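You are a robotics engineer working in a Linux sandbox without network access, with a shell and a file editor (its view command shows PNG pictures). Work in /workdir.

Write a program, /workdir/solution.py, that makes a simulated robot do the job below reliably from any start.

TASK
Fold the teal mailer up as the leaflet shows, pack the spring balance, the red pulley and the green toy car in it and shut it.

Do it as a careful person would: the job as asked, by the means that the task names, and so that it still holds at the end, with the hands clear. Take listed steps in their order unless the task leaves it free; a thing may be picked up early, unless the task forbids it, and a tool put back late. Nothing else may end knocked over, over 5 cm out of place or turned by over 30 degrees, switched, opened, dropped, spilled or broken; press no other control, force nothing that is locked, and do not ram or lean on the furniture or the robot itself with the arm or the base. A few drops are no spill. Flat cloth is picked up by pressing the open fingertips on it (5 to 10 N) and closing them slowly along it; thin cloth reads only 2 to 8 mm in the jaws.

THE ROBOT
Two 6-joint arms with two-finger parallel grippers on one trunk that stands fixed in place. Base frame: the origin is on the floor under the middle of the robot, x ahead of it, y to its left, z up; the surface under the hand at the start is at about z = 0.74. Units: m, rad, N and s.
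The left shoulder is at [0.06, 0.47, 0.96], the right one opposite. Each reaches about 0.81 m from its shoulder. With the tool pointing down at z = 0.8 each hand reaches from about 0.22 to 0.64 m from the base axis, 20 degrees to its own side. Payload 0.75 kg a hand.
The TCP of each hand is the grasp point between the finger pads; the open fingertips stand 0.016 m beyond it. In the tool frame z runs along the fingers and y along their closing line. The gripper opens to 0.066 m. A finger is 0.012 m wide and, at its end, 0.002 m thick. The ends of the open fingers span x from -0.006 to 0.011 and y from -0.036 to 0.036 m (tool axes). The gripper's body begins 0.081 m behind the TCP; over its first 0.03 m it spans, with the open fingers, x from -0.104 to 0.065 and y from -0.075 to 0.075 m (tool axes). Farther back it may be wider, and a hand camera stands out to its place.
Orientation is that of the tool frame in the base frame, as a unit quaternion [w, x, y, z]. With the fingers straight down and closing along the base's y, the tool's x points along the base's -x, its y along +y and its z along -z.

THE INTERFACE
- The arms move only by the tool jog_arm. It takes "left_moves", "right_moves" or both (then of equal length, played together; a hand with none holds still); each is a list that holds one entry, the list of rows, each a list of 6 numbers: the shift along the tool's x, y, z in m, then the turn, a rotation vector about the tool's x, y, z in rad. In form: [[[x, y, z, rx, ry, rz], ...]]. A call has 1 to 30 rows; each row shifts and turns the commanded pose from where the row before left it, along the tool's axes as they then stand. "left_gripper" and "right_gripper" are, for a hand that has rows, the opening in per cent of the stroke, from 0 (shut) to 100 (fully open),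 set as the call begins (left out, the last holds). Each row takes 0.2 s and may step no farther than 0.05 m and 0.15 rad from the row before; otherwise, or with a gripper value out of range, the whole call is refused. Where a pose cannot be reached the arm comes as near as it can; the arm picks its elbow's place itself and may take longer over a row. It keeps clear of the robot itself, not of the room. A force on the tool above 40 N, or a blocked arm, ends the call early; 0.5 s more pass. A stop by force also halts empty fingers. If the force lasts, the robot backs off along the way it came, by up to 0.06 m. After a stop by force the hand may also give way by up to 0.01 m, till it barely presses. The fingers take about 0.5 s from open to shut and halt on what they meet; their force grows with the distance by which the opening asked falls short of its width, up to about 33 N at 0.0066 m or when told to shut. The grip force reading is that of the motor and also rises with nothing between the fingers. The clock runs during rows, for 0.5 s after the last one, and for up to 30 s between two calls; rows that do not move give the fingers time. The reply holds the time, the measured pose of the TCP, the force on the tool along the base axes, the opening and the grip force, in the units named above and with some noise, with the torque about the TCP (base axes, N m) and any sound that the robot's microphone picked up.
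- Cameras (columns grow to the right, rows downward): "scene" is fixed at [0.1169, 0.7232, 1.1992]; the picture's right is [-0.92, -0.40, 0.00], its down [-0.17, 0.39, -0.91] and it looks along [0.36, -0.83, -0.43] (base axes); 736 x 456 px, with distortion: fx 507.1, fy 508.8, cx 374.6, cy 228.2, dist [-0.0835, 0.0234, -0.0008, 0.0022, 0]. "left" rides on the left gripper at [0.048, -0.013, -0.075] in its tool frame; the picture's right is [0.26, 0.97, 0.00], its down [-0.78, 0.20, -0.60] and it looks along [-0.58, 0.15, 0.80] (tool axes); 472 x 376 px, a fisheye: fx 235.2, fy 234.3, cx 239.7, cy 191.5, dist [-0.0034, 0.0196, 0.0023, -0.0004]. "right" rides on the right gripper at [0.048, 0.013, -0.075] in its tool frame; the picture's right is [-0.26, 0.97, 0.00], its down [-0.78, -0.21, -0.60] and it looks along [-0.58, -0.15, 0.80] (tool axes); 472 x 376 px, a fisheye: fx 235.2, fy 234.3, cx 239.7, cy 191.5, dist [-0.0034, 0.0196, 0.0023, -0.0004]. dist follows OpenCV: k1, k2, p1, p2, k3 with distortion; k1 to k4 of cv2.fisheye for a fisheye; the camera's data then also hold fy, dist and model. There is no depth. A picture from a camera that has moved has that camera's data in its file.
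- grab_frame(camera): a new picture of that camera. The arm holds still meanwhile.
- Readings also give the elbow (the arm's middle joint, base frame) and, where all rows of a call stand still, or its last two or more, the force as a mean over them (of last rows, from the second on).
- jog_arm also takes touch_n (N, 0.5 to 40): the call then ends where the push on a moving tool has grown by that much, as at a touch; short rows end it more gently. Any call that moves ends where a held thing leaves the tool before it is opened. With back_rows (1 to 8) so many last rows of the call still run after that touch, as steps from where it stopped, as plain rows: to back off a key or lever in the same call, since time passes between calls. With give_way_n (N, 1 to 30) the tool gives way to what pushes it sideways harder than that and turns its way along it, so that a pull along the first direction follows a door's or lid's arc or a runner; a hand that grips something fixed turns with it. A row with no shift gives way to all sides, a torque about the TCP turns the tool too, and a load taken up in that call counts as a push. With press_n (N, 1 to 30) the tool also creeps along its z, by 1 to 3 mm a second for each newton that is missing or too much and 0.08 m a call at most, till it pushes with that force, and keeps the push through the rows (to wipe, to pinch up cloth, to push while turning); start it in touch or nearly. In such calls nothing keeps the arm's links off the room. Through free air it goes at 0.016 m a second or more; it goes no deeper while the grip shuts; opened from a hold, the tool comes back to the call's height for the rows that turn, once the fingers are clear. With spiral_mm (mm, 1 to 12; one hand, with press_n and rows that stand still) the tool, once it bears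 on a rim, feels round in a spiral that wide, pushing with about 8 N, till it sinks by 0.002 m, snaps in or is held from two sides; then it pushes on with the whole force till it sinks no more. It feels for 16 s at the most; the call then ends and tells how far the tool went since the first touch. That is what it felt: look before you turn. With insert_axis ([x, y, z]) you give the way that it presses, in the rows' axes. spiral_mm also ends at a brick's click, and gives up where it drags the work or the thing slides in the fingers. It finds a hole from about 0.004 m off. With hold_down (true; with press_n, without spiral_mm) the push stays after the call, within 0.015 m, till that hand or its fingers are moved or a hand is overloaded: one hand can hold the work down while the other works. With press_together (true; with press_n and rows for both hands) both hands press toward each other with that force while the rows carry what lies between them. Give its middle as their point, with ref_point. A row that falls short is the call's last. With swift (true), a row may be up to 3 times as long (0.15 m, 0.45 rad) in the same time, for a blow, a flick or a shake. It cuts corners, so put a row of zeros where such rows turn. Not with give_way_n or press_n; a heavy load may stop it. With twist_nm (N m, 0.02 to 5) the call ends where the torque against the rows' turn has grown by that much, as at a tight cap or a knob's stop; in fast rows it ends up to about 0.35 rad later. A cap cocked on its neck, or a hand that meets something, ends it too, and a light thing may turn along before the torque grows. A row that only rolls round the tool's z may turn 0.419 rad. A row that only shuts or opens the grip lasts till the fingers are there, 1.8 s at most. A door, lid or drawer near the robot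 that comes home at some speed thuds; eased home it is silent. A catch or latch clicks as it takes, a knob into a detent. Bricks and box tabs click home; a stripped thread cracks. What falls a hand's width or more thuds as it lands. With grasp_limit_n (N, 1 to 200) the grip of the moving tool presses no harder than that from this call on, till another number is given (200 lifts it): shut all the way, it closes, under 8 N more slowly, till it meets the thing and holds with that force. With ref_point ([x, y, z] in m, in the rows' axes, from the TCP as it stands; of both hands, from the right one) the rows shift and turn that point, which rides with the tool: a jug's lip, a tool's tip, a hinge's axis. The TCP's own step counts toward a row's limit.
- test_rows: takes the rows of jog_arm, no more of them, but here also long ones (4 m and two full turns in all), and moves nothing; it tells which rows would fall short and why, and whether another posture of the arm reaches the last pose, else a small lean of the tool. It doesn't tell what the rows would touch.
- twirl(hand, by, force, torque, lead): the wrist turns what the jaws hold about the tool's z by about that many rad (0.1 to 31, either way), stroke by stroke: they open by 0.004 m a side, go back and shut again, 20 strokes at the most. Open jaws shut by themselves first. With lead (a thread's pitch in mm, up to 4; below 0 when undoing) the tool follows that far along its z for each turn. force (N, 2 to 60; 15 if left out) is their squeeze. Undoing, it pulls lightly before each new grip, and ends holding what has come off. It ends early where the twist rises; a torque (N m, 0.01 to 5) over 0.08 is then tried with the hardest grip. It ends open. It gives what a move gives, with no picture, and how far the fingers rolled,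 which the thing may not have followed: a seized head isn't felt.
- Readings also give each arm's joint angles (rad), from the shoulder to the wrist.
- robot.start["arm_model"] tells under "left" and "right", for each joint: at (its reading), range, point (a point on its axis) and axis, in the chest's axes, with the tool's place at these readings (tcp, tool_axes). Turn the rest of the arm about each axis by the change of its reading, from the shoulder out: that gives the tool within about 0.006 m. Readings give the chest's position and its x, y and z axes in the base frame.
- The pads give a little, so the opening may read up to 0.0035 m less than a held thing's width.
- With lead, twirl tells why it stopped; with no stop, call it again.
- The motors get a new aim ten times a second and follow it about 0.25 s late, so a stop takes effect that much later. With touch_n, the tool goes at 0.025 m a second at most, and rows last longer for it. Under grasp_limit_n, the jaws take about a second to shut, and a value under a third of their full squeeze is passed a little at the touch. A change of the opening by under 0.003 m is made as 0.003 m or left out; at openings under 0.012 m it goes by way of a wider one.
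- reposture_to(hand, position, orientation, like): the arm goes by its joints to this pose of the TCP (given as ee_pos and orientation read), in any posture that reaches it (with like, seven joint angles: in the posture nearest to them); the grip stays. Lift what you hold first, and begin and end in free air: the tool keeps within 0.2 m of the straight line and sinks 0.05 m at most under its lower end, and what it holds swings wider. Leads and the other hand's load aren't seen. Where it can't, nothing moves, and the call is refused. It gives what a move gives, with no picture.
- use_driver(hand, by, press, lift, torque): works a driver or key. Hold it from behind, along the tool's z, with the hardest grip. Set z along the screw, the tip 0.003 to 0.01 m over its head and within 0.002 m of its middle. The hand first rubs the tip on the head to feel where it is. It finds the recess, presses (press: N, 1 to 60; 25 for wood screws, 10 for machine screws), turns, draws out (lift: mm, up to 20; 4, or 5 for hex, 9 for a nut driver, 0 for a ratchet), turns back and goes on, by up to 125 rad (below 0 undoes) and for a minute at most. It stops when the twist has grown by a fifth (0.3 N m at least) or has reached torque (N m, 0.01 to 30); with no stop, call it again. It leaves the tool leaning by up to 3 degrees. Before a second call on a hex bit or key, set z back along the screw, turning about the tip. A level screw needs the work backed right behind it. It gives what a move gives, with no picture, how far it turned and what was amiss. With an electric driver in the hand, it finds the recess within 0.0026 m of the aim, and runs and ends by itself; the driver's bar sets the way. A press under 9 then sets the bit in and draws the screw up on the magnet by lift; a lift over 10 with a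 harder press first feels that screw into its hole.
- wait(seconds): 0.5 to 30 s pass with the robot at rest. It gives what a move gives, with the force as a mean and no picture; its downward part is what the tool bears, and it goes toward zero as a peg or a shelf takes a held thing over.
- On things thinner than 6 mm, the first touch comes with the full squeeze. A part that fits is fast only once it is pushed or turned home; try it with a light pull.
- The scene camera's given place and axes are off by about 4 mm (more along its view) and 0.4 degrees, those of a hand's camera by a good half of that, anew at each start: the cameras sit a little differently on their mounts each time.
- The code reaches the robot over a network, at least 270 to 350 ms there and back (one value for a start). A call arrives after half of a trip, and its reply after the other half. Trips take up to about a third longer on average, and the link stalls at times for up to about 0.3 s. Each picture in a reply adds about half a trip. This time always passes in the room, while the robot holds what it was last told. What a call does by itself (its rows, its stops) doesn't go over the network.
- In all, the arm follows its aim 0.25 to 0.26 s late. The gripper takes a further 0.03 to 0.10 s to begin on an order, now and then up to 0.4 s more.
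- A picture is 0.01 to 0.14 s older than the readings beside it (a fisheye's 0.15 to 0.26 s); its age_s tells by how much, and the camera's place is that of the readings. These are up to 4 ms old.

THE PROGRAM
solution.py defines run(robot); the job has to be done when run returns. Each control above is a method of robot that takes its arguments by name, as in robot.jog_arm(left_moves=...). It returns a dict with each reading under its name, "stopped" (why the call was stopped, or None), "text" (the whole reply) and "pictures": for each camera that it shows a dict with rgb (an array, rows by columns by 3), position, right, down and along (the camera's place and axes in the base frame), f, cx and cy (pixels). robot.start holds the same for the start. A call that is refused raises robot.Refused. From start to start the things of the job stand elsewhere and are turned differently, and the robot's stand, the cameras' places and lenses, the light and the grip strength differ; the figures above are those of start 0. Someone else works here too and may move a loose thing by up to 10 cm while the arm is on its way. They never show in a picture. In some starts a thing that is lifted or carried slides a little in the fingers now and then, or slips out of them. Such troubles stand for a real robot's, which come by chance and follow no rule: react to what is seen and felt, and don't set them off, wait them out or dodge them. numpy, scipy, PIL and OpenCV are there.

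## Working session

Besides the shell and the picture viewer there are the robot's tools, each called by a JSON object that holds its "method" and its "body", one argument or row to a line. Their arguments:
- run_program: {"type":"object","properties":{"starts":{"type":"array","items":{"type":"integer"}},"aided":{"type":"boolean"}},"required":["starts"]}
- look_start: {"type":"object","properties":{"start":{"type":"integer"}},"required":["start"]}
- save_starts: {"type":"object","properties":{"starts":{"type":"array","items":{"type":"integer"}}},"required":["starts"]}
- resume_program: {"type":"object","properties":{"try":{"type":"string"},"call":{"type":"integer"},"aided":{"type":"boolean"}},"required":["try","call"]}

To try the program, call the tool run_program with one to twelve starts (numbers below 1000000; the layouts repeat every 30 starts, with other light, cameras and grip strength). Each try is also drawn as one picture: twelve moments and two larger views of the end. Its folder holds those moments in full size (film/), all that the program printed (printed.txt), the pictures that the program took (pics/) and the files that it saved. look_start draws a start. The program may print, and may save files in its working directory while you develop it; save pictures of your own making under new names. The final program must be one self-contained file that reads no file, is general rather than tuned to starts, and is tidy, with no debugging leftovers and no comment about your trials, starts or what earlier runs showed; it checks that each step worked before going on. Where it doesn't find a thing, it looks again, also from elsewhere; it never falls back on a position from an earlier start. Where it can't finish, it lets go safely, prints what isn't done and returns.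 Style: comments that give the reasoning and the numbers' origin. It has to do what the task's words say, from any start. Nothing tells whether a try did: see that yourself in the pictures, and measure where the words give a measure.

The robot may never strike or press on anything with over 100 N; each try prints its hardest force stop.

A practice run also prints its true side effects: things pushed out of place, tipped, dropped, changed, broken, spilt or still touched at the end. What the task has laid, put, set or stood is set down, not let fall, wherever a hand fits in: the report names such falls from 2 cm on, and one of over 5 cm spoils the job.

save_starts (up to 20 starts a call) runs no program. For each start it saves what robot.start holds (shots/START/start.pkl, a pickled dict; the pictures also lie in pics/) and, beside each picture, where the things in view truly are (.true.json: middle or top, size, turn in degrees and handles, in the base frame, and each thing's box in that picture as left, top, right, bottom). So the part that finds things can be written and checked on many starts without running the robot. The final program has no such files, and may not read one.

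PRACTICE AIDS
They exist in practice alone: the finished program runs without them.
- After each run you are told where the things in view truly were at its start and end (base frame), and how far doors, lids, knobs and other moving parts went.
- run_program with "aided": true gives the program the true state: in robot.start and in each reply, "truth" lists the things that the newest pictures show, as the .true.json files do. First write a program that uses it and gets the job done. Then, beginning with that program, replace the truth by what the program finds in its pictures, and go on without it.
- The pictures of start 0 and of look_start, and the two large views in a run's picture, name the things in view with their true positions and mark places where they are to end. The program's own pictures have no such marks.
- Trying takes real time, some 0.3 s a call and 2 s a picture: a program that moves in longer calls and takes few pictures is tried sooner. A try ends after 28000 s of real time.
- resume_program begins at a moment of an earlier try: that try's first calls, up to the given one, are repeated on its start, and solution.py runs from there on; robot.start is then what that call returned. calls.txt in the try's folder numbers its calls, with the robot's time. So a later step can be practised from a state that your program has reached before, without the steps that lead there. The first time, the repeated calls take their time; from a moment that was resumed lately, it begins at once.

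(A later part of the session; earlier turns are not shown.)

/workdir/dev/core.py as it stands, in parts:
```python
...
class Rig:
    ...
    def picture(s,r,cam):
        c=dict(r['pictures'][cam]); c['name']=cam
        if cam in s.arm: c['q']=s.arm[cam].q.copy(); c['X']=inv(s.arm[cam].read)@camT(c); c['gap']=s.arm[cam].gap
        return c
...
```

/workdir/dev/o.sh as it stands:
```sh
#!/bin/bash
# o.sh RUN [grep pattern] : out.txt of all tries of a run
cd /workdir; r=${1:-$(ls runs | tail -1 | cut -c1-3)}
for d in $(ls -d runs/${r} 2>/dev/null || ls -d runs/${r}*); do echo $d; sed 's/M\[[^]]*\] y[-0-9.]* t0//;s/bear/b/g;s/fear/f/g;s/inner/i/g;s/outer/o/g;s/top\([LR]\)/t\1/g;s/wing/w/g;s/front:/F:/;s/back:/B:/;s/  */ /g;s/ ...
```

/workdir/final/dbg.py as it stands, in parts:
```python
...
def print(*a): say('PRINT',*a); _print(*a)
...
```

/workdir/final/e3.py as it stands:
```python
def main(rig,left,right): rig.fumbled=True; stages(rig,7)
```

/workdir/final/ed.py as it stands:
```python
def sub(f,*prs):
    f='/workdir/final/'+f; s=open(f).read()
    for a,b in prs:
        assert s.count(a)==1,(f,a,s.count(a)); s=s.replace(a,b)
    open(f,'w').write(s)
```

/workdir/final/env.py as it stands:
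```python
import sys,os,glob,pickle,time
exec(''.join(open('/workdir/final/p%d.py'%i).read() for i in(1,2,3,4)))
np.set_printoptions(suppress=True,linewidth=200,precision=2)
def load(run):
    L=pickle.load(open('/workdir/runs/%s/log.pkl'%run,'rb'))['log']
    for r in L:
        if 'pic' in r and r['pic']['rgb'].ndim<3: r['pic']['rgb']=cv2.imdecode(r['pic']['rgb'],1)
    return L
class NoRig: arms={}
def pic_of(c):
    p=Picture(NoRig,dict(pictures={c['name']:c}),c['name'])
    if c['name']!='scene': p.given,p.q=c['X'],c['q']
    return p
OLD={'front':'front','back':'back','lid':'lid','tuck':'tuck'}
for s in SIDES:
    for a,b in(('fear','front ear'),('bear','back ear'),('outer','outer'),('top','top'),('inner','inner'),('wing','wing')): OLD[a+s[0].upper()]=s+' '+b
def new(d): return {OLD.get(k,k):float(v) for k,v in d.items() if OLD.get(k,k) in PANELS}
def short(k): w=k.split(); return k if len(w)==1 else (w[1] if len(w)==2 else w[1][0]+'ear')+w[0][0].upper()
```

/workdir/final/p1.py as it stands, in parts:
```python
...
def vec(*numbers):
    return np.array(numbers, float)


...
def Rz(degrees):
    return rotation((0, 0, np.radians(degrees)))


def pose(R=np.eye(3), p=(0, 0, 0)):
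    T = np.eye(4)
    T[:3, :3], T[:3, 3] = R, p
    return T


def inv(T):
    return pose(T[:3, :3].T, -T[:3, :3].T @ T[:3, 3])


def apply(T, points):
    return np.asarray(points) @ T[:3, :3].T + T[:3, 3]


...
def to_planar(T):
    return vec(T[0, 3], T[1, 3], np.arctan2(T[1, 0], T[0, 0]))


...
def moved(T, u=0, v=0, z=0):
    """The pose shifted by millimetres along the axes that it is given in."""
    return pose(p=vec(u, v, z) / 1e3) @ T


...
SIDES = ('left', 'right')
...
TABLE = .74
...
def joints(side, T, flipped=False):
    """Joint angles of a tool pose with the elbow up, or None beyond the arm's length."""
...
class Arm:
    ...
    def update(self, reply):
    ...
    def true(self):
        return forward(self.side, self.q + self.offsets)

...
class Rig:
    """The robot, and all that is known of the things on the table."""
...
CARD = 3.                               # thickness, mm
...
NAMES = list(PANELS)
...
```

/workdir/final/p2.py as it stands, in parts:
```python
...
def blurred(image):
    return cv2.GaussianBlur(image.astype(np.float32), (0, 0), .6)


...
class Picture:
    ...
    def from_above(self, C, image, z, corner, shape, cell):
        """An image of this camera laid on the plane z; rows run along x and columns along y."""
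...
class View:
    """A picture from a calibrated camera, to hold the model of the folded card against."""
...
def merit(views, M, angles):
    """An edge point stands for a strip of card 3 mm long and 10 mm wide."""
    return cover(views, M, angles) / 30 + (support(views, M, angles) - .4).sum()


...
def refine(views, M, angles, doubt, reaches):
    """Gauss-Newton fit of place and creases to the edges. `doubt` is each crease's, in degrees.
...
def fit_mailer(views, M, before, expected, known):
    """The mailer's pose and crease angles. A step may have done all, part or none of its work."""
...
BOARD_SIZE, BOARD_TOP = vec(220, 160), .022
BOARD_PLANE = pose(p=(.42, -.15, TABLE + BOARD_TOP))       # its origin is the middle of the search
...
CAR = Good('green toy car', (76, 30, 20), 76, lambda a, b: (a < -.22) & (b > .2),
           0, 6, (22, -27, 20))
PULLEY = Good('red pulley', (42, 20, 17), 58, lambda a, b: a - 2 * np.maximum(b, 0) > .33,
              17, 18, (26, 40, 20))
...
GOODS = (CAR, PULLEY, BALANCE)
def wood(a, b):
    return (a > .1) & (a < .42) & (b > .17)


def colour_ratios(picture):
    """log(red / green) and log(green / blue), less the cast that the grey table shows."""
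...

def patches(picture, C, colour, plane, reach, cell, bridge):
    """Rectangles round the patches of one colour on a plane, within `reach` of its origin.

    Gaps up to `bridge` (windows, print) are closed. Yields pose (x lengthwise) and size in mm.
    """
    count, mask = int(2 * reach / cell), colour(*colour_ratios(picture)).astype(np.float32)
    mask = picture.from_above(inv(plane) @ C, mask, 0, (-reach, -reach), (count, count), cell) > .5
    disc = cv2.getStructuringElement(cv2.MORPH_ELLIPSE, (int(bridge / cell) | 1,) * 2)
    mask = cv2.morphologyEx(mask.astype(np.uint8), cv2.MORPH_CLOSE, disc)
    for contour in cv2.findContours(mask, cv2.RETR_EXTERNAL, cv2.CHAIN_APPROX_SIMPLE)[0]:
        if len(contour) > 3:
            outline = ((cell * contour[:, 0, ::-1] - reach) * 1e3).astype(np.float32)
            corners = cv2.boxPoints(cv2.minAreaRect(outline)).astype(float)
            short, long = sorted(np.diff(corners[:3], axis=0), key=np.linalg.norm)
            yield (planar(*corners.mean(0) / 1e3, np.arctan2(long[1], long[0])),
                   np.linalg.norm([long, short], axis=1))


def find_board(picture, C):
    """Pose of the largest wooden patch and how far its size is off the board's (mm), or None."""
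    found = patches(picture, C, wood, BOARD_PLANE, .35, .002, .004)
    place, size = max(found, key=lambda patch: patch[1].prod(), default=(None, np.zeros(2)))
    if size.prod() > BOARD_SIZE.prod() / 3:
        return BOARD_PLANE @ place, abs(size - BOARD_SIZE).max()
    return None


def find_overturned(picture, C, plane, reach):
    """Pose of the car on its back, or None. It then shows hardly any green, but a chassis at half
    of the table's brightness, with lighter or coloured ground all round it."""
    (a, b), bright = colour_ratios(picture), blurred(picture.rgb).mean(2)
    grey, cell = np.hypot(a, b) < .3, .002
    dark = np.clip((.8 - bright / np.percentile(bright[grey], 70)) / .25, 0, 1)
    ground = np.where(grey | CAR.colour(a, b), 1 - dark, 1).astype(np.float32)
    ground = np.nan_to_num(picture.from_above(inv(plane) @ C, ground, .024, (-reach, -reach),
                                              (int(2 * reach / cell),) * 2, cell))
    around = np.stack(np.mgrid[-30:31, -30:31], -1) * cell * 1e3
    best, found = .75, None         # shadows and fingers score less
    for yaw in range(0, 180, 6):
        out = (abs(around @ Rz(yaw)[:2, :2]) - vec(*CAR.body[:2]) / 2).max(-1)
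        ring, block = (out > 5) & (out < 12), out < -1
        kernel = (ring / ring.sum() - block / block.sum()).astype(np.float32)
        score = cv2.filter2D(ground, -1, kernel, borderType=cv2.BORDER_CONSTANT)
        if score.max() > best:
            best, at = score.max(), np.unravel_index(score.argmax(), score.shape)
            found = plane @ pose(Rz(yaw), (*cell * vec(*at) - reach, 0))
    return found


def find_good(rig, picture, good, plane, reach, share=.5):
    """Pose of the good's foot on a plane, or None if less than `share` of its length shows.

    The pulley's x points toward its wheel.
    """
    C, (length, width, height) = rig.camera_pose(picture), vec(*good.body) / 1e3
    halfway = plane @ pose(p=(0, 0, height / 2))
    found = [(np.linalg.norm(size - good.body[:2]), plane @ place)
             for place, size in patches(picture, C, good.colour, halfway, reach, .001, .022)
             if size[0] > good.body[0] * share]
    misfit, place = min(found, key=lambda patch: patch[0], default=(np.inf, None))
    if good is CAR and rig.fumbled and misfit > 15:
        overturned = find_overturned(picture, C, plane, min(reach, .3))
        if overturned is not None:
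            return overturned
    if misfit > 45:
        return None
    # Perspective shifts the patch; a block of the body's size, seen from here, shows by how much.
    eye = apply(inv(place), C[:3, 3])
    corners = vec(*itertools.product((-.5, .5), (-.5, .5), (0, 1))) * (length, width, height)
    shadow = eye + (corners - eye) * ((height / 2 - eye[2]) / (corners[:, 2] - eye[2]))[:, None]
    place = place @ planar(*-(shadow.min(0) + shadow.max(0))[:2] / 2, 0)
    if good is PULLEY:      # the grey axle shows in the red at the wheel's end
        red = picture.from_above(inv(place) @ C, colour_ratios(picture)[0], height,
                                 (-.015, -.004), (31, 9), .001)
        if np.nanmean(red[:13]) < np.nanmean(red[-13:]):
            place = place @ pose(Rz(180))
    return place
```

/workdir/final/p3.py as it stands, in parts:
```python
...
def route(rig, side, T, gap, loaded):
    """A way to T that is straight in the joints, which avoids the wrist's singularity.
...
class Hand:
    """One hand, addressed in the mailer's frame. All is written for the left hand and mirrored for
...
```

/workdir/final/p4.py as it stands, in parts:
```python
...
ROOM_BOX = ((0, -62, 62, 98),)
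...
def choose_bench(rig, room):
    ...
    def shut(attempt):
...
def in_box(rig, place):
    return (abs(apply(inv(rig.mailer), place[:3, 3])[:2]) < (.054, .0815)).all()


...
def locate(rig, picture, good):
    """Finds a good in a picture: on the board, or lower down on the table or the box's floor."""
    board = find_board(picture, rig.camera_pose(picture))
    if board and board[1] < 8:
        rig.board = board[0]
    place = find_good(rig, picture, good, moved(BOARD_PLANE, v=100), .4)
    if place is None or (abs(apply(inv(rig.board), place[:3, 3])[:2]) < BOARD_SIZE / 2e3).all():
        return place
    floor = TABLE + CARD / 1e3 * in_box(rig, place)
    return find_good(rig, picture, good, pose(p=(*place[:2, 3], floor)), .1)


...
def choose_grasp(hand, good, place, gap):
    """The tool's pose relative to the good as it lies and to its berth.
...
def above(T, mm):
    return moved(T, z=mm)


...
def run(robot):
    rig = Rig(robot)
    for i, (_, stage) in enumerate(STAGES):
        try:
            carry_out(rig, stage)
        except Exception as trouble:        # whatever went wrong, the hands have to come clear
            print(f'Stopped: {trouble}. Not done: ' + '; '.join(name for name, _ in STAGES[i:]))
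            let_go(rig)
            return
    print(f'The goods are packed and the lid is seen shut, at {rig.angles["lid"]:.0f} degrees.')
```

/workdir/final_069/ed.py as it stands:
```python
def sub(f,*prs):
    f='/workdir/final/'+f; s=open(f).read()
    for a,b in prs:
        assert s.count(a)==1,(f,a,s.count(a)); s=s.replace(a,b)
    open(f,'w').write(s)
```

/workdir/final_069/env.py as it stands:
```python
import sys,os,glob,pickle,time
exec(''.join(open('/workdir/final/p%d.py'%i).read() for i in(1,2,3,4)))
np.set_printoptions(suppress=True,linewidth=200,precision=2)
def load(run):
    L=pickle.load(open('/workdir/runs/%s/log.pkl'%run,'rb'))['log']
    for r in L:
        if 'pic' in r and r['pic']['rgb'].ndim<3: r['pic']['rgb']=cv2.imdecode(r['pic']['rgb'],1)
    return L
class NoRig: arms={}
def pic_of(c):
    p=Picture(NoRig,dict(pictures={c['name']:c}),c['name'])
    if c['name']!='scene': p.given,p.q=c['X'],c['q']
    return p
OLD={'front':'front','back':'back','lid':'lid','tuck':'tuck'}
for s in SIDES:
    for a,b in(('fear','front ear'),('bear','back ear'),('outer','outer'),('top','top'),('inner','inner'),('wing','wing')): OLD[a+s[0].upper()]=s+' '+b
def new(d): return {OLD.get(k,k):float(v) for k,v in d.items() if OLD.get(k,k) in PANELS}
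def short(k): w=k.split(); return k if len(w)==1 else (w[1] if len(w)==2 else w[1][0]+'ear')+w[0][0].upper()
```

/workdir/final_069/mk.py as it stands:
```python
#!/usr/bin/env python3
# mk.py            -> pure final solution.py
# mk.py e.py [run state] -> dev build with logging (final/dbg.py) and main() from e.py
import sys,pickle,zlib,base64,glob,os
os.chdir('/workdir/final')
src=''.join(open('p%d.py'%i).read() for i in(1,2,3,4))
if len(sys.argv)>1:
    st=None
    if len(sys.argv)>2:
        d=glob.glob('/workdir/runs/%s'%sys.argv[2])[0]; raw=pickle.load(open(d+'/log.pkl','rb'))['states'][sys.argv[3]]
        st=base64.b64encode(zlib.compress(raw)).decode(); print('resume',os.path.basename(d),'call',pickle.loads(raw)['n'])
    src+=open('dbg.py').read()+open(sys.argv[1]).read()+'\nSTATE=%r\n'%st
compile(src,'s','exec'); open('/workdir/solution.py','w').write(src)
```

View /workdir/dev/z.png

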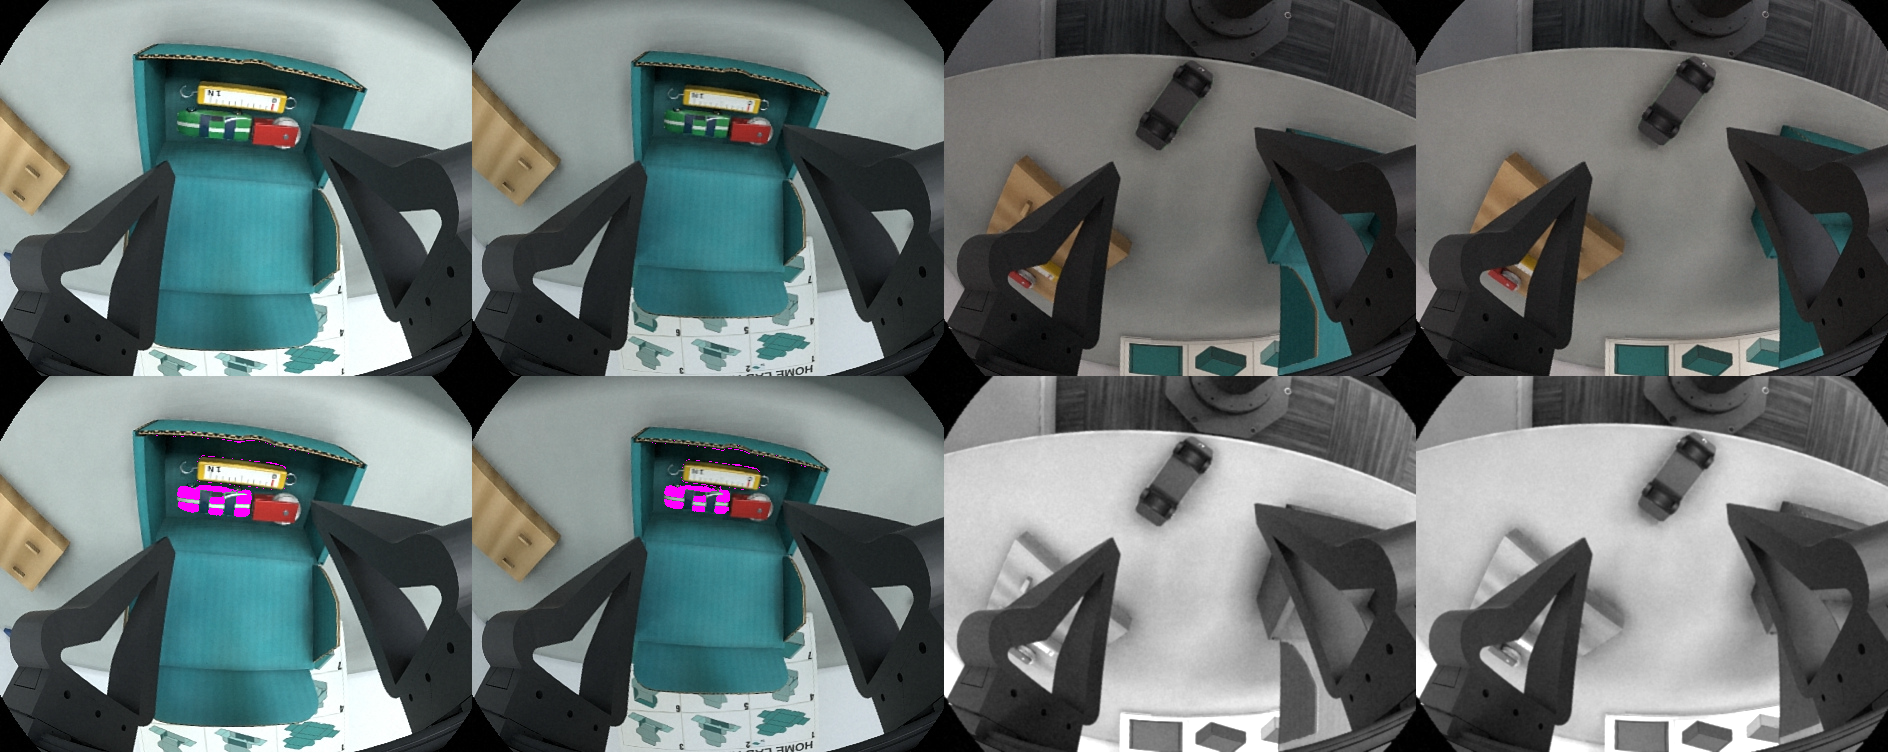

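```bash
cd /workdir && python3 - <<'E'
exec(open('/workdir/final/ed.py').read())
sub('p2.py',
('''    (a, b), bright = colour_ratios(picture), blurred(picture.rgb).mean(2)
    grey, cell = np.hypot(a, b) < .3, .002
    dark = np.clip((.8 - bright / np.percentile(bright[grey], 70)) / .25, 0, 1)
    ground = np.where(grey | CAR.colour(a, b), 1 - dark, 1).astype(np.float32)
    ground = np.nan_to_num(picture.from_above(inv(plane) @ C, ground, .024, (-reach, -reach),
                                              (int(2 * reach / cell),) * 2, cell))
''','''    cell = .002
    a, b, bright = (picture.from_above(inv(plane) @ C, image, .017, (-reach, -reach),
                                       (int(2 * reach / cell),) * 2, cell)
                    for image in (*colour_ratios(picture), blurred(picture.rgb).mean(2)))
    grey = np.hypot(a, b) < .3
    if not grey.any():
        return None
    lit = np.clip((bright / np.percentile(bright[grey], 80) - .55) / .25, 0, 1)
    ground = np.where(grey | CAR.colour(a, b), lit, bright > 0).astype(np.float32)
'''),
("def patches(picture, C, colour, plane, reach, cell, bridge):\n    \"\"\"Rectangles round the patches of one colour on a plane, within `reach` of its origin.",
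 "def patches(picture, C, mask, plane, reach, cell, bridge):\n    \"\"\"Rectangles round the patches of a picture's mask on a plane, within `reach` of its origin."),
("count, mask = int(2 * reach / cell), colour(*colour_ratios(picture)).astype(np.float32)","count, mask = int(2 * reach / cell), mask.astype(np.float32)"),
("found = patches(picture, C, wood, BOARD_PLANE, .35, .002, .004)","found = patches(picture, C, wood(*colour_ratios(picture)), BOARD_PLANE, .35, .002, .004)"),
('''    halfway = plane @ pose(p=(0, 0, height / 2))
''','''    halfway = plane @ pose(p=(0, 0, height / 2))
    mask = good.colour(*colour_ratios(picture)).astype(np.uint8)
    if good is CAR:     # where yellow meets teal, a thin fringe looks green
        mask = cv2.morphologyEx(mask, cv2.MORPH_OPEN, np.ones((3, 3)))
'''),
("patches(picture, C, good.colour, halfway, reach, .001, .022)","patches(picture, C, mask, halfway, reach, .001, .022)"))
sub('p4.py',
('''    place = find_good(rig, picture, good, moved(BOARD_PLANE, v=100), .4)
    if place is None or (abs(apply(inv(rig.board), place[:3, 3])[:2]) < BOARD_SIZE / 2e3).all():
        return place
    floor = TABLE + CARD / 1e3 * in_box(rig, place)
''','''    place = find_good(rig, picture, good, moved(BOARD_PLANE, 0, 100, -BOARD_TOP / 2e-3), .4)
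    if place is None:
        return None
    on_board = (abs(apply(inv(rig.board), place[:3, 3])[:2]) < BOARD_SIZE / 2e3).all()
    floor = TABLE + BOARD_TOP * on_board + CARD / 1e3 * in_box(rig, place)
'''),
('''"""Finds a good in a picture: on the board, or lower down on the table or the box's floor."""''',
 '''"""Finds a good in a picture roughly, then at the height of the board, table or box under it."""'''))
E
cat > /tmp/a.py <<'E'
exec(open('/workdir/final/env.py').read())
class R:
    fumbled=True
    def camera_pose(s,p): return s.T
rig=R(); st={}
for run in sys.argv[1:]:
    L=load(run); P=[r for r in L if 'pic' in r and r['pic']['name']=='right' and ('seek' in r['tag'] or 'pack_goods' in r['tag'] or 'see_board' in r['tag'])]
    rig.board=None; seen=set()
    for r in P:
        p=pic_of(r['pic']); rig.T=r['T']; rig.mailer=r['M']
        if rig.board is None:
            b=find_board(p,r['T']); rig.board=b[0] if b else pose(p=(9,9,9))
        if 'see_board' in r['tag']: continue
        for g in GOODS:
            t=[t for t in r['truth'] or [] if t['name']==g.name]
            place=locate(rig,p,g)
            if place is None:
                k='miss' if t else 'none'
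                if t and t[0]['tilt']>90: print(run,r['n'],'miss overturned')
            else:
                e=apply(inv(pose(Rz(t[0]['yaw']),t[0]['centre'])),place[:3,3])[:2]*1e3 if t else vec(999,999)
                k='ok' if np.linalg.norm(e)<15 else 'BAD'
                if (k=='BAD' and g is CAR) or (t and t[0]['tilt']>90): print(run,r['n'],r['tag'],g.name,e,to_planar(place)*(1e3,1e3,57.3),t and t[0]['tilt'])
            st[g.name,k]=st.get((g.name,k),0)+1
print(sorted(st.items()))
E
time python3 /tmp/a.py $(cd runs; ls -d 069_* 068_* 071_*)
```

```text
068_start25 731 look_at<seek green toy car [20.55 -1.29] [366.93  67.57 -86.64] 0
068_start48 820 look_at<seek green toy car [15.79 -4.66] [364.75  83.43  78.7 ] 0
069_start34 637 look_at<seek green toy car [-7.2  -5.49] [ 298.   -126.    150.01] 167
069_start34 639 miss overturned
069_start34 641 miss overturned
069_start34 643 look_at<seek green toy car [  1.38 -12.  ] [ 294.   -116.    144.01] 167
069_start34 646 look_at<seek green toy car [-10.29  -0.35] [ 298.   -132.    150.01] 167
069_start34 648 miss overturned
069_start34 650 miss overturned
069_start34 651 miss overturned
069_start34 661 miss overturned
069_start34 663 miss overturned
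069_start34 665 miss overturned
069_start34 667 look_at<seek green toy car [  1.38 -12.  ] [ 294.   -116.    144.01] 167
069_start34 669 look_at<seek green toy car [-2.74 -5.15] [ 294.   -124.    150.01] 167
069_start34 671 look_at<seek green toy car [-10.29  -0.35] [ 298.   -132.    150.01] 167
069_start34 673 miss overturned
069_start34 675 miss overturned
069_start34 676 miss overturned
069_start34 686 miss overturned
069_start34 688 miss overturned
069_start34 690 miss overturned
069_start34 692 look_at<seek green toy car [  1.38 -12.  ] [ 294.   -116.    144.01] 167
069_start34 695 look_at<seek green toy car [-10.29  -0.35] [ 298.   -132.    144.01] 167
069_start34 697 miss overturned
069_start34 699 miss overturned
069_start34 700 miss overturned
071_start34 707 miss overturned
071_start34 709 miss overturned
071_start34 711 miss overturned
071_start34 713 look_at<seek green toy car [  1.38 -12.  ] [ 294.   -116.    144.01] 167
071_start34 715 look_at<seek green toy car [-2.74 -5.15] [ 294.   -124.    150.01] 167
071_start34 717 look_at<seek green toy car [-10.29  -0.35] [ 298.   -132.    150.01] 167
071_start34 719 look_at<seek green toy car [-4.46 -6.18] [ 296.   -124.    150.01] 167
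071_start34 722 miss overturned
071_start34 724 miss overturned
071_start34 725 miss overturned
071_start34 735 miss overturned
071_start34 737 miss overturned
071_start34 739 miss overturned
071_start34 741 look_at<seek green toy car [  1.38 -12.  ] [ 294.   -116.    144.01] 167
071_start34 743 look_at<seek green toy car [-2.74 -5.15] [ 294.   -124.    150.01] 167
071_start34 745 look_at<seek green toy car [-10.29  -0.35] [ 298.   -132.    150.01] 167
071_start34 747 look_at<seek green toy car [-2.74 -5.15] [ 294.   -124.    150.01] 167
071_start34 750 miss overturned
071_start34 752 miss overturned
071_start34 753 miss overturned
071_start34 763 miss overturned
071_start34 765 miss overturned
071_start34 767 miss overturned
071_start34 769 look_at<seek green toy car [  1.38 -12.  ] [ 294.   -116.    144.01] 167
071_start34 771 look_at<seek green toy car [-2.74 -5.15] [ 294.   -124.    150.01] 167
071_start34 773 look_at<seek green toy car [-10.29  -0.35] [ 298.   -132.    150.01] 167
071_start34 775 look_at<seek green toy car [-2.74 -5.15] [ 294.   -124.    150.01] 167
071_start34 778 miss overturned
071_start34 780 miss overturned
071_start34 781 miss overturned
[(('green toy car', 'BAD'), 2), (('green toy car', 'miss'), 89), (('green toy car', 'ok'), 177), (('red pulley', 'BAD'), 14), (('red pulley', 'miss'), 33), (('red pulley', 'ok'), 221), (('spring balance', 'BAD'), 21), (('spring balance', 'miss'), 29), (('spring balance', 'ok'), 218)]<string>:1102: RuntimeWarning: Mean of empty slice

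real	1m44.280s
user	3m15.425s
sys	0m4.008s
```

```bash
cd /workdir && python3 - <<'E'
exec(open('/workdir/final/ed.py').read())
sub('p2.py',('''        if np.nanmean(red[:13]) < np.nanmean(red[-13:]):''','''        if np.nansum(red[:13] - red[-13:]) < 0:'''))
E
sed 's#/workdir/final/env.py#/tmp/env_old.py#' /tmp/a.py > /tmp/a_old.py; sed 's#/workdir/final/p#/workdir/final_069/p#' final/env.py > /tmp/env_old.py; sed -i 's/fumbled=True/fumbled=False/' /tmp/a.py; (python3 /tmp/a_old.py $(cd runs; ls -d 069_* 068_*) 2>&1 | grep "^\[((" &  python3 /tmp/a.py $(cd runs; ls -d 069_* 068_*) 2>&1 | grep "^\[((" | sed 's/^/NEW /'; wait); python3 final/mk.py e3.py 069_start34 end
```

```text
[(('green toy car', 'BAD'), 7), (('green toy car', 'miss'), 78), (('green toy car', 'ok'), 153), (('red pulley', 'BAD'), 12), (('red pulley', 'miss'), 33), (('red pulley', 'ok'), 193), (('spring balance', 'BAD'), 15), (('spring balance', 'miss'), 23), (('spring balance', 'ok'), 200)]
NEW [(('green toy car', 'BAD'), 2), (('green toy car', 'miss'), 79), (('green toy car', 'ok'), 157), (('red pulley', 'BAD'), 12), (('red pulley', 'miss'), 33), (('red pulley', 'ok'), 193), (('spring balance', 'BAD'), 15), (('spring balance', 'miss'), 23), (('spring balance', 'ok'), 200)]
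resume 069_start34 call 704
```

{"method": "resume_program", "body": {
  "try": "069_start34",
  "call": 704,
  "aided": true
}}

```text
start 34: the program ran to its end; ended at 1904 s after 174 calls; force stops 0; side effects: none; picture: runs/072_start34/film.png
truly, at the start (base frame, m): teal mailer middle [0.355, 0.019, 0.741], turned -88.0 degrees; spring balance middle [0.48, -0.301, 0.77], turned -132.0 degrees; teal mailer inside top [0.359, 0.019, 0.743], turned -88.0 degrees; red pulley middle [0.533, -0.346, 0.77], turned -132.0 degrees; green toy car middle [0.429, -0.253, 0.774], turned -132.0 degrees; green car front right wheel middle [0.406, -0.263, 0.768], turned to 0.0 degrees (shut 0.0, open 360.0); goods board middle [0.481, -0.299, 0.754], turned -132.0 degrees; teal mailer left outer wall middle [0.351, 0.137, 0.741], turned to -0.0 degrees (shut 90.0, open 0.0); teal mailer front wall middle [0.272, 0.016, 0.741], turned to 0.0 degrees (shut 90.0, open 0.0); teal mailer back wall middle [0.439, 0.023, 0.741], turned to -0.0 degrees (shut 90.0, open 0.0); teal mailer left front ear middle [0.269, 0.125, 0.741], turned to -0.0 degrees (shut 90.0, open 0.0); teal mailer left back ear middle [0.433, 0.131, 0.741], turned to 0.0 degrees (shut 90.0, open 0.0); teal mailer left wall top middle [0.349, 0.17, 0.741], turned to 0.0 degrees (shut 90.0, open 0.0); green car rear right wheel middle [0.436, -0.229, 0.768], turned to 0.0 degrees (shut 0.0, open 360.0); teal mailer left inner wall middle [0.348, 0.202, 0.741], turned to 0.0 degrees (shut 90.0, open 0.0); teal mailer right outer wall middle [0.36, -0.099, 0.741], turned to -0.0 degrees (shut 90.0, open 0.0)
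truly, at the end (base frame, m): teal mailer middle [0.354, 0.065, 0.741], turned -91.0 degrees; teal mailer right wall top middle [0.352, -0.02, 0.801], turned to 88.7 degrees (shut 90.0, open 0.0); teal mailer left wall top middle [0.355, 0.15, 0.801], turned to 89.2 degrees (shut 90.0, open 0.0); teal mailer right lid wing middle [0.353, -0.011, 0.777], turned to 93.7 degrees (shut 90.0, open 0.0); teal mailer right outer wall middle [0.352, -0.024, 0.771], turned to 89.5 degrees (shut 90.0, open 0.0); teal mailer right inner wall middle [0.353, -0.016, 0.772], turned to 90.6 degrees (shut 90.0, open 0.0); teal mailer left lid wing middle [0.356, 0.142, 0.777], turned to 90.5 degrees (shut 90.0, open 0.0); teal mailer left outer wall middle [0.355, 0.153, 0.771], turned to 89.5 degrees (shut 90.0, open 0.0); teal mailer left inner wall middle [0.355, 0.146, 0.772], turned to 90.1 degrees (shut 90.0, open 0.0); teal mailer left front ear middle [0.324, 0.15, 0.77], turned to 89.5 degrees (shut 90.0, open 0.0); teal mailer lid middle [0.354, 0.065, 0.798], turned to 91.3 degrees (shut 90.0, open 0.0); teal mailer back wall middle [0.407, 0.064, 0.771], turned to 91.2 degrees (shut 90.0, open 0.0); teal mailer tuck flap middle [0.302, 0.066, 0.77], turned to 88.2 degrees (shut 90.0, open 0.0); teal mailer front wall middle [0.299, 0.066, 0.771], turned to 89.2 degrees (shut 90.0, open 0.0); goods board middle [0.481, -0.299, 0.754], turned -132.0 degrees
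truly, parts that move: green car front right wheel turns from 0 (shut) to 360 (open) degrees: 0 at the start, -368 to 0 on the way, -368 at the end; teal mailer left outer wall turns from 90 (shut) to 0 (open) degrees: -0 at the start, -0 to 89.5 on the way, 89.5 at the end; teal mailer front wall turns from 90 (shut) to 0 (open) degrees: 0 at the start, 0 to 89.6 on the way, 89.2 at the end; teal mailer back wall turns from 90 (shut) to 0 (open) degrees: -0 at the start, -0 to 91.3 on the way, 91.2 at the end; teal mailer left front ear turns from 90 (shut) to 0 (open) degrees: -0 at the start, -0 to 89.5 on the way, 89.5 at the end; teal mailer left back ear turns from 90 (shut) to 0 (open) degrees: 0 at the start, 0 to 0 on the way, 0 at the end; teal mailer left wall top turns from 90 (shut) to 0 (open) degrees: 0 at the start, 0 to 89.3 on the way, 89.2 at the end; green car rear right wheel turns from 0 (shut) to 360 (open) degrees: 0 at the start, -1.8 to 0 on the way, -1.8 at the end
The goods are packed and the lid is seen shut, at 119 degrees.
```

```bash
cd /workdir; W=150 dev/o.sh 072_start34 'PRINT|GOOD green|!' | head -20; cat > /tmp/c.py <<'E'
exec(open('/workdir/final/env.py').read())
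for run in sys.argv[1:]:
    L=load(run); i=max(k for k,r in enumerate(L) if 'obs' in r); o=L[i]
    P=[r for r in L[:i] if 'pic' in r][-o['obs']:]
    views=[View(pic_of(r['pic']),r['T']) for r in P]
    M,ang=fit_mailer(views,o['M0'],o['ang0'],o['outcomes'][0],o['known'])
    M2,a2=refine(views,M,{**ang,'lid':91,'tuck':88},{n:.5 for n in NAMES},(4,3,2))
    print(run,'%.0f'%ang['lid'],' '.join('%d:%.0f'%(a,merit(views,M2,{**a2,'lid':a})-merit(views,M2,a2)) for a in(66,72,78,82,85,88,91,94,100,108,115)))
E
python3 /tmp/c.py 072_start34 $(cd runs; ls -d 069_* | grep -v start34)
```

```text
runs/072_start34
707 GOOD green toy car locate<seek None
709 GOOD green toy car locate<seek None
711 GOOD green toy car locate<seek None
713 GOOD green toy car locate<seek [-59. -177. 11.] rel err [6. -12.] -6 167
713 GOOD green toy car locate<seek [-59. -183. 0.] rel err [3. -7.] -6 167
715 GOOD green toy car locate<seek [-61. -191. 11.] rel err [1. 1.] 0 167
715 GOOD green toy car locate<seek [-59. -191. 0.] rel err [-1. 0.] 0 167
720 GOOD green toy car pick<pack [-59. -191. 0.] rel [0. 0. -0.] err [-1. 0.] 0 167
732 GOOD green toy car stow<pack None
743 GOOD green toy car locate<seek [18. -32. 11.] rel err [-0. -6.] -5 167
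743 GOOD green toy car locate<seek [20. -32. 3.] rel err [-0. -4.] -5 167
745 GOOD green toy car locate<seek [17. -34. 11.] rel err [2. -8.] -5 167
745 GOOD green toy car locate<seek [20. -32. 3.] rel err [-0. -4.] -5 167
815 GOOD green toy car locate<pack_goods [18. -28. 11.] rel err [-4. -8.] -7 167
815 GOOD green toy car locate<pack_goods [22. -28. 3.] rel err [-4. -4.] -7 167
878 PRINT The goods are packed and the lid is seen shut, at 119 degrees.
072_start34 115 66:-421 72:-278 78:-113 82:-50 85:-24 88:-7 91:-1 94:2 100:1 108:-38 115:-46
069_start22 92 66:-459 72:-303 78:-130 82:-69 85:-48 88:-42 91:2 94:18 100:-6 108:-7 115:-22
069_start28 92 66:-403 72:-286 78:-126 82:-74 85:-45 88:-29 91:-2 94:6 100:-16 108:-13 115:-11
069_start32 91 66:-507 72:-360 78:-158 82:-77 85:-50 88:-31 91:0 94:10 100:-15 108:-25 115:-50
069_start35 91 66:-452 72:-310 78:-145 82:-81 85:-48 88:-31 91:1 94:16 100:-6 108:-10 115:-28
069_start37 92 66:-502 72:-358 78:-142 82:-38 85:-22 88:-25 91:0 94:4 100:-18 108:-18 115:-35
069_start39 92 66:-480 72:-296 78:-106 82:-45 85:-25 88:-30 91:1 94:8 100:-11 108:-20 115:-38
069_start43 107 66:-420 72:-280 78:-116 82:-49 85:-22 88:-19 91:-0 94:-1 100:2 108:-34 115:-36
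069_start44 91 66:-467 72:-289 78:-113 82:-65 85:-43 88:-16 91:1 94:15 100:-4 108:-3 115:-17
069_start47 92 66:-406 72:-294 78:-134 82:-57 85:-25 88:-21 91:-1 94:12 100:-7 108:-7 115:-8
```

View /workdir/runs/072_start34/film.png

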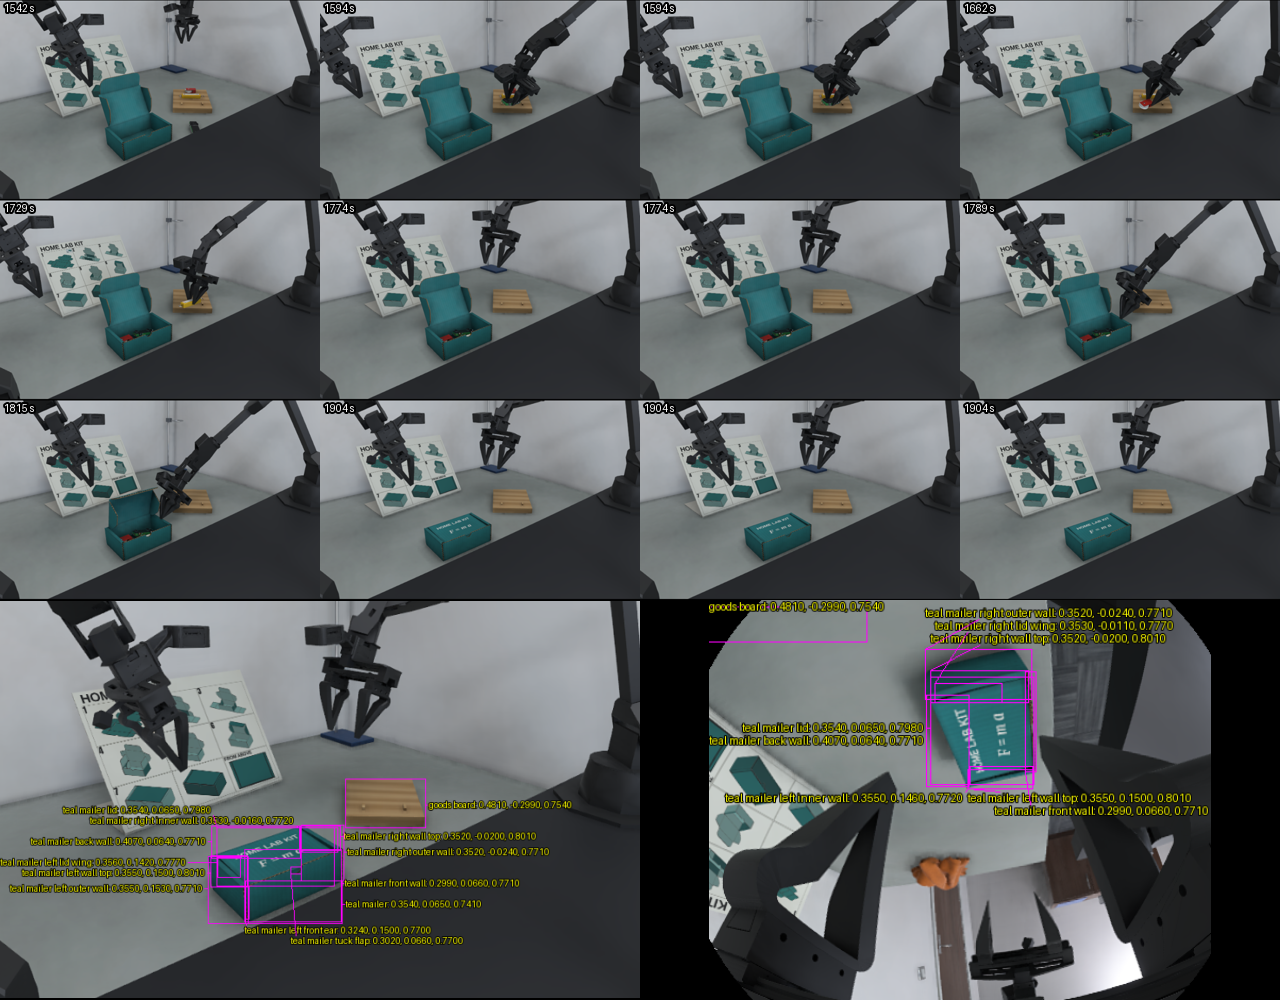

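```bash
cd /workdir && python3 - <<'E'
exec(open('/workdir/final/ed.py').read())
sub('p4.py',('''print(f'The goods are packed and the lid is seen shut, at {rig.angles["lid"]:.0f} degrees.')''','''print('The goods are packed and the lid is seen shut.')'''))
E
cat > /tmp/d.py <<'E'
exec(open('/workdir/final/env.py').read())
import traceback
run='069_start35'; Z=pickle.load(open('/workdir/runs/%s/log.pkl'%run,'rb')); L=load(run)
FAKE={h+k:v for h in SIDES for k,v in(('_ee_pos',[.3,0,1]),('_orientation',[0,0,1,0]),('_joint angles',[1]*7),('_finger_gap',0),('_force',[0,0,0]))}
class Rb: start=FAKE
rig=Rig(Rb); d=pickle.loads(Z['states']['fold_flaps']); arms=d.pop('arms'); d.pop('hold'); rig.__dict__.update(d)
for s in arms: rig.arms[s].__dict__.update(arms[s])
m=[r for r in L if r['n']==634 and 'arms' in r][-1]
for s in SIDES: rig.arms[s].goal=m['arms'][s]['goal']; rig.arms[s].q=m['arms'][s]['q']
r=[r for r in L if r['n']==635 and 'pic' in r][0]; p=pic_of(r['pic']); place=locate(rig,p,CAR)
hand=Hand(rig,'right'); print('now',joints('right',hand.arm.goal), to_planar(place))
grasp,grip=choose_grasp(hand,CAR,place,50); T=place@grasp
for h in (0,25,70): print(h,joints('right',above(T,h)))
way=route(rig,'right',above(T,70),50,False)
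print(np.array([joints('right',W) if joints('right',W) is not None else [9]*6 for W in way]))
E
python3 /tmp/d.py; grep -n -E "^63[3-8] " runs/069_start35/calls.txt
```

```text
now [ 0.48  0.87  0.8  -0.02  1.35  0.14] [ 0.6  -0.19 -0.79]
0 [ 0.52  1.22  0.44 -0.1   1.46 -1.83]
25 [ 0.52  1.19  0.4  -0.1   1.52 -1.84]
70 None
633:633 1375.2 s grab_frame
634:634 1378.1 s jog_arm
635:635 1378.5 s grab_frame
636:636 1380.2 s jog_arm
637:637 1382.1 s jog_arm
638:638 1385.8 s jog_armTraceback (most recent call last):
  File "/tmp/d.py", line 14, in <module>
    way=route(rig,'right',above(T,70),50,False)
  File "<string>", line 1175, in route
Setback: out of reach
```

```bash
cd /workdir && cat > /tmp/d.py <<'E'
exec(open('/workdir/final/env.py').read())
import json
FAKE={h+k:v for h in SIDES for k,v in(('_ee_pos',[.3,0,1]),('_orientation',[0,0,1,0]),('_joint angles',[1]*7),('_finger_gap',0),('_force',[0,0,0]))}
class Rb: start=FAKE
Z=pickle.load(open('/workdir/runs/069_start35/log.pkl','rb'))
rig=Rig(Rb); d=pickle.loads(Z['states']['fold_flaps']); arms=d.pop('arms'); d.pop('hold'); rig.__dict__.update(d)
hand=Hand(rig,'right')
for s in range(30):
    T={}
    for f in glob.glob('/workdir/shots/%d/pics/*.true.json'%s):
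        d=json.load(open(f)); d=d if isinstance(d,list) else d.get('things',d)
        for t in d: T[t['name']]=t
    out=''
    rig.board=pose(Rz(T['goods board']['yaw']+90),(*T['goods board']['centre'][:2],.762)); choose_bench(rig,ROOM_BOX); rig.mailer=rig.bench
    for g in GOODS:
        t=T[g.name]; place=pose(Rz(t['yaw']+180*(g is PULLEY)),(*t['centre'][:2],.762))
        try:
            grasp,grip=choose_grasp(hand,g,place,g.body[1]+20); W=place@grasp; R=(grasp@inv(grip))[:3,:3]
            q=joints('right',W); q2=joints('right',pickup(hand,W) if 'pickup' in globals() else moved(W,float(sys.argv[1]),0,70))
            out+='| %.2f %.2f roll %3.0f q1 %.2f q2 %.2f up %.2f q5 %4.1f'%(*t['centre'][:2],np.degrees(np.arcsin(R[2,1])),q[1],q[2],-1 if q2 is None else q2[2],q[5])
        except Setback as e: out+='| FAIL'
    print('%2d'%s,'%.3f'%rig.mailer[1,3],out)
E
python3 /tmp/d.py 0
```

```text
 0 0.070 | 0.41 -0.29 roll  -0 q1 0.45 q2 1.95 up 1.90 q5  1.6| 0.53 -0.22 roll  -0 q1 0.88 q2 1.13 up 1.09 q5 -1.9| 0.47 -0.26 roll  -0 q1 0.64 q2 1.62 up 1.58 q5  1.9
 1 0.070 | 0.46 -0.32 roll  -0 q1 0.54 q2 1.79 up 1.74 q5 -1.4| 0.60 -0.31 roll  -0 q1 0.91 q2 1.07 up 1.02 q5 -1.6| 0.53 -0.32 roll  -0 q1 0.70 q2 1.50 up 1.46 q5 -1.6
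 2 0.070 | 0.40 -0.21 roll  -0 q1 0.50 q2 1.85 up 1.81 q5 -0.5| 0.53 -0.28 roll  -0 q1 0.60 q2 1.71 up 1.67 q5 -1.1| 0.46 -0.25 roll  -0 q1 0.51 q2 1.87 up 1.83 q5 -1.0Traceback (most recent call last):
  File "/tmp/d.py", line 14, in <module>
    rig.board=pose(Rz(T['goods board']['yaw']+90),(*T['goods board']['centre'][:2],.762)); choose_bench(rig,ROOM_BOX); rig.mailer=rig.bench
                      ~^^^^^^^^^^^^^^^
KeyError: 'goods board'
```

```bash
cd /workdir && sed -i "s|^    rig.board=pose.*|    rig.board=pose(Rz(T['spring balance']['yaw']+90),(*T['spring balance']['centre'][:2],.762)); choose_bench(rig,ROOM_BOX); rig.mailer=rig.bench|" /tmp/d.py && python3 /tmp/d.py 0 | sed 's/roll *-\?0 //g' | cut -c1-170
```

```text
 0 0.070 | 0.41 -0.29 q1 0.45 q2 1.95 up 1.90 q5  1.6| 0.53 -0.22 q1 0.88 q2 1.13 up 1.09 q5 -1.9| 0.47 -0.26 q1 0.64 q2 1.62 up 1.58 q5  1.9
 1 0.070 | 0.46 -0.32 q1 0.54 q2 1.79 up 1.74 q5 -1.4| 0.60 -0.31 q1 0.91 q2 1.07 up 1.02 q5 -1.6| 0.53 -0.32 q1 0.70 q2 1.50 up 1.46 q5 -1.6
 2 0.070 | 0.40 -0.21 q1 0.50 q2 1.85 up 1.81 q5 -0.5| 0.53 -0.28 q1 0.60 q2 1.71 up 1.67 q5 -1.1| 0.46 -0.25 q1 0.51 q2 1.87 up 1.83 q5 -1.0
 3 0.070 | 0.34 -0.30 q1 0.28 q2 2.26 up 2.21 q5 -0.3| 0.44 -0.40 q1 0.34 q2 2.21 up 2.17 q5 -1.2| 0.39 -0.35 q1 0.28 q2 2.33 up 2.28 q5 -1.1
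 4 0.070 | 0.43 -0.25 q1 0.50 q2 1.85 up 1.81 q5 -0.4| 0.53 -0.35 q1 0.55 q2 1.79 up 1.75 q5 -1.0| 0.48 -0.30 q1 0.49 q2 1.91 up 1.88 q5 -0.8
 5 0.070 | 0.60 -0.19 q1 1.22 q2 0.44 up -1.00 q5  1.3| 0.50 -0.29 q1 0.62 q2 1.66 up 1.63 q5  1.6| 0.55 -0.24 q1 0.82 q2 1.27 up 1.23 q5  1.5
 6 0.070 | 0.51 -0.29 q1 0.65 q2 1.57 up 1.53 q5  0.0| 0.47 -0.16 roll  20 q1 1.08 q2 0.79 up 0.74 q5  0.0| 0.49 -0.22 q1 0.58 q2 1.74 up 1.70 q5  0.3
 7 0.070 | 0.48 -0.28 q1 0.62 q2 1.63 up 1.59 q5  1.5| 0.36 -0.36 q1 0.32 q2 2.26 up 2.21 q5  2.0| 0.42 -0.32 q1 0.46 q2 1.97 up 1.94 q5  1.9
 8 0.070 | 0.40 -0.27 q1 0.46 q2 1.93 up 1.89 q5  1.7| 0.51 -0.20 q1 0.87 q2 1.16 up 1.11 q5 -1.9| 0.46 -0.23 q1 0.65 q2 1.60 up 1.56 q5  1.9
 9 0.070 | 0.34 -0.33 q1 0.27 q2 2.28 up 2.23 q5  1.2| 0.42 -0.21 q1 0.69 q2 1.53 up 1.49 q5 -2.3| 0.38 -0.27 q1 0.40 q2 2.09 up 2.05 q5  1.7
10 0.070 | 0.38 -0.33 q1 0.33 q2 2.17 up 2.13 q5 -1.0| 0.51 -0.38 q1 0.55 q2 1.79 up 1.75 q5 -1.5| 0.44 -0.36 q1 0.43 q2 2.04 up 2.00 q5 -1.5
11 0.070 | 0.45 -0.24 q1 0.58 q2 1.70 up 1.66 q5 -1.2| 0.59 -0.25 q1 0.92 q2 1.07 up 1.02 q5 -1.4| 0.52 -0.25 q1 0.72 q2 1.47 up 1.43 q5 -1.5
12 0.070 | 0.34 -0.30 q1 0.29 q2 2.26 up 2.21 q5 -0.7| 0.47 -0.36 q1 0.44 q2 2.01 up 1.97 q5 -1.4| 0.40 -0.33 q1 0.34 q2 2.21 up 2.16 q5 -1.4
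13 0.070 | 0.46 -0.25 q1 0.61 q2 1.64 up 1.60 q5  1.6| 0.34 -0.33 q1 0.32 q2 2.25 up 2.21 q5  2.1| 0.40 -0.29 q1 0.46 q2 1.98 up 1.94 q5  1.9
14 0.070 | 0.43 -0.28 q1 0.49 q2 1.86 up 1.82 q5  1.0| 0.49 -0.15 q1 1.06 q2 0.79 up 0.72 q5 -2.3| 0.46 -0.22 q1 0.60 q2 1.69 up 1.65 q5  1.4
15 0.070 | 0.42 -0.30 q1 0.42 q2 2.00 up 1.95 q5 -0.2| 0.34 -0.18 q1 0.72 q2 1.47 up 1.43 q5  0.2| 0.38 -0.24 q1 0.35 q2 2.18 up 2.14 q5  0.1
16 0.070 | 0.43 -0.22 q1 0.54 q2 1.77 up 1.72 q5  0.8| 0.41 -0.36 q1 0.28 q2 2.33 up 2.29 q5  1.1| 0.41 -0.29 q1 0.38 q2 2.12 up 2.08 q5  1.1
17 0.070 | 0.36 -0.22 q1 0.42 q2 2.01 up 1.96 q5 -0.7| 0.49 -0.26 q1 0.58 q2 1.74 up 1.70 q5 -1.3| 0.43 -0.24 q1 0.47 q2 1.95 up 1.91 q5 -1.2
18 0.092 | 0.35 -0.20 q1 0.46 q2 1.92 up 1.88 q5  1.5| 0.43 -0.08 q1 0.93 q2 1.04 up 0.99 q5 -2.0| 0.39 -0.14 q1 0.64 q2 1.62 up 1.58 q5  1.8
19 0.070 | 0.31 -0.27 q1 0.27 q2 2.29 up 2.24 q5 -0.8| 0.44 -0.30 q1 0.45 q2 1.99 up 1.95 q5 -1.5| 0.38 -0.28 q1 0.34 q2 2.20 up 2.16 q5 -1.5
20 0.070 | 0.49 -0.23 q1 0.69 q2 1.49 up 1.45 q5 -1.2| 0.35 -0.23 q1 0.58 q2 1.75 up 1.71 q5  2.5| 0.42 -0.22 q1 0.50 q2 1.89 up 1.85 q5 -1.5
21 0.070 | 0.35 -0.35 q1 0.26 q2 2.30 up 2.25 q5  0.7| 0.38 -0.21 q1 0.66 q2 1.58 up 1.54 q5 -2.5| 0.37 -0.28 q1 0.32 q2 2.24 up 2.20 q5  1.4
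22 0.070 | 0.46 -0.29 q1 0.54 q2 1.78 up 1.74 q5  1.2| 0.54 -0.18 roll  20 q1 0.89 q2 1.17 up 1.14 q5 -2.5| 0.50 -0.23 q1 0.67 q2 1.55 up 1.52 q5  1.5
23 0.070 | 0.44 -0.41 q1 0.40 q2 2.04 up 1.99 q5  0.1| 0.43 -0.27 q1 0.77 q2 1.38 up 1.34 q5  0.3| 0.44 -0.34 q1 0.37 q2 2.15 up 2.11 q5  0.6
24 0.070 | 0.42 -0.24 q1 0.55 q2 1.76 up 1.72 q5 -1.6| 0.55 -0.18 q1 1.00 q2 0.90 up 0.84 q5 -1.7| 0.49 -0.21 q1 0.75 q2 1.41 up 1.37 q5 -1.8
25 0.070 | 0.47 -0.33 q1 0.51 q2 1.83 up 1.79 q5 -0.7| 0.35 -0.25 q1 0.62 q2 1.66 up 1.62 q5 -0.2| 0.41 -0.28 q1 0.37 q2 2.15 up 2.11 q5 -1.0
26 0.070 | 0.42 -0.29 q1 0.47 q2 1.92 up 1.87 q5 -1.4| 0.56 -0.27 q1 0.81 q2 1.28 up 1.24 q5 -1.6| 0.49 -0.28 q1 0.62 q2 1.65 up 1.62 q5 -1.7
27 0.070 | 0.45 -0.33 q1 0.49 q2 1.88 up 1.83 q5  0.8| 0.51 -0.20 q1 1.04 q2 0.83 up 0.77 q5 -2.4| 0.48 -0.27 q1 0.57 q2 1.76 up 1.73 q5  1.3
28 0.070 | 0.51 -0.31 q1 0.61 q2 1.65 up 1.60 q5 -0.2| 0.43 -0.19 q1 0.92 q2 1.07 up 1.02 q5  0.1| 0.47 -0.25 q1 0.50 q2 1.89 up 1.86 q5 -0.1
29 0.070 | 0.35 -0.28 q1 0.36 q2 2.13 up 2.08 q5  1.5| 0.45 -0.17 q1 0.78 q2 1.35 up 1.31 q5 -2.1| 0.40 -0.23 q1 0.52 q2 1.86 up 1.82 q5  1.8
```

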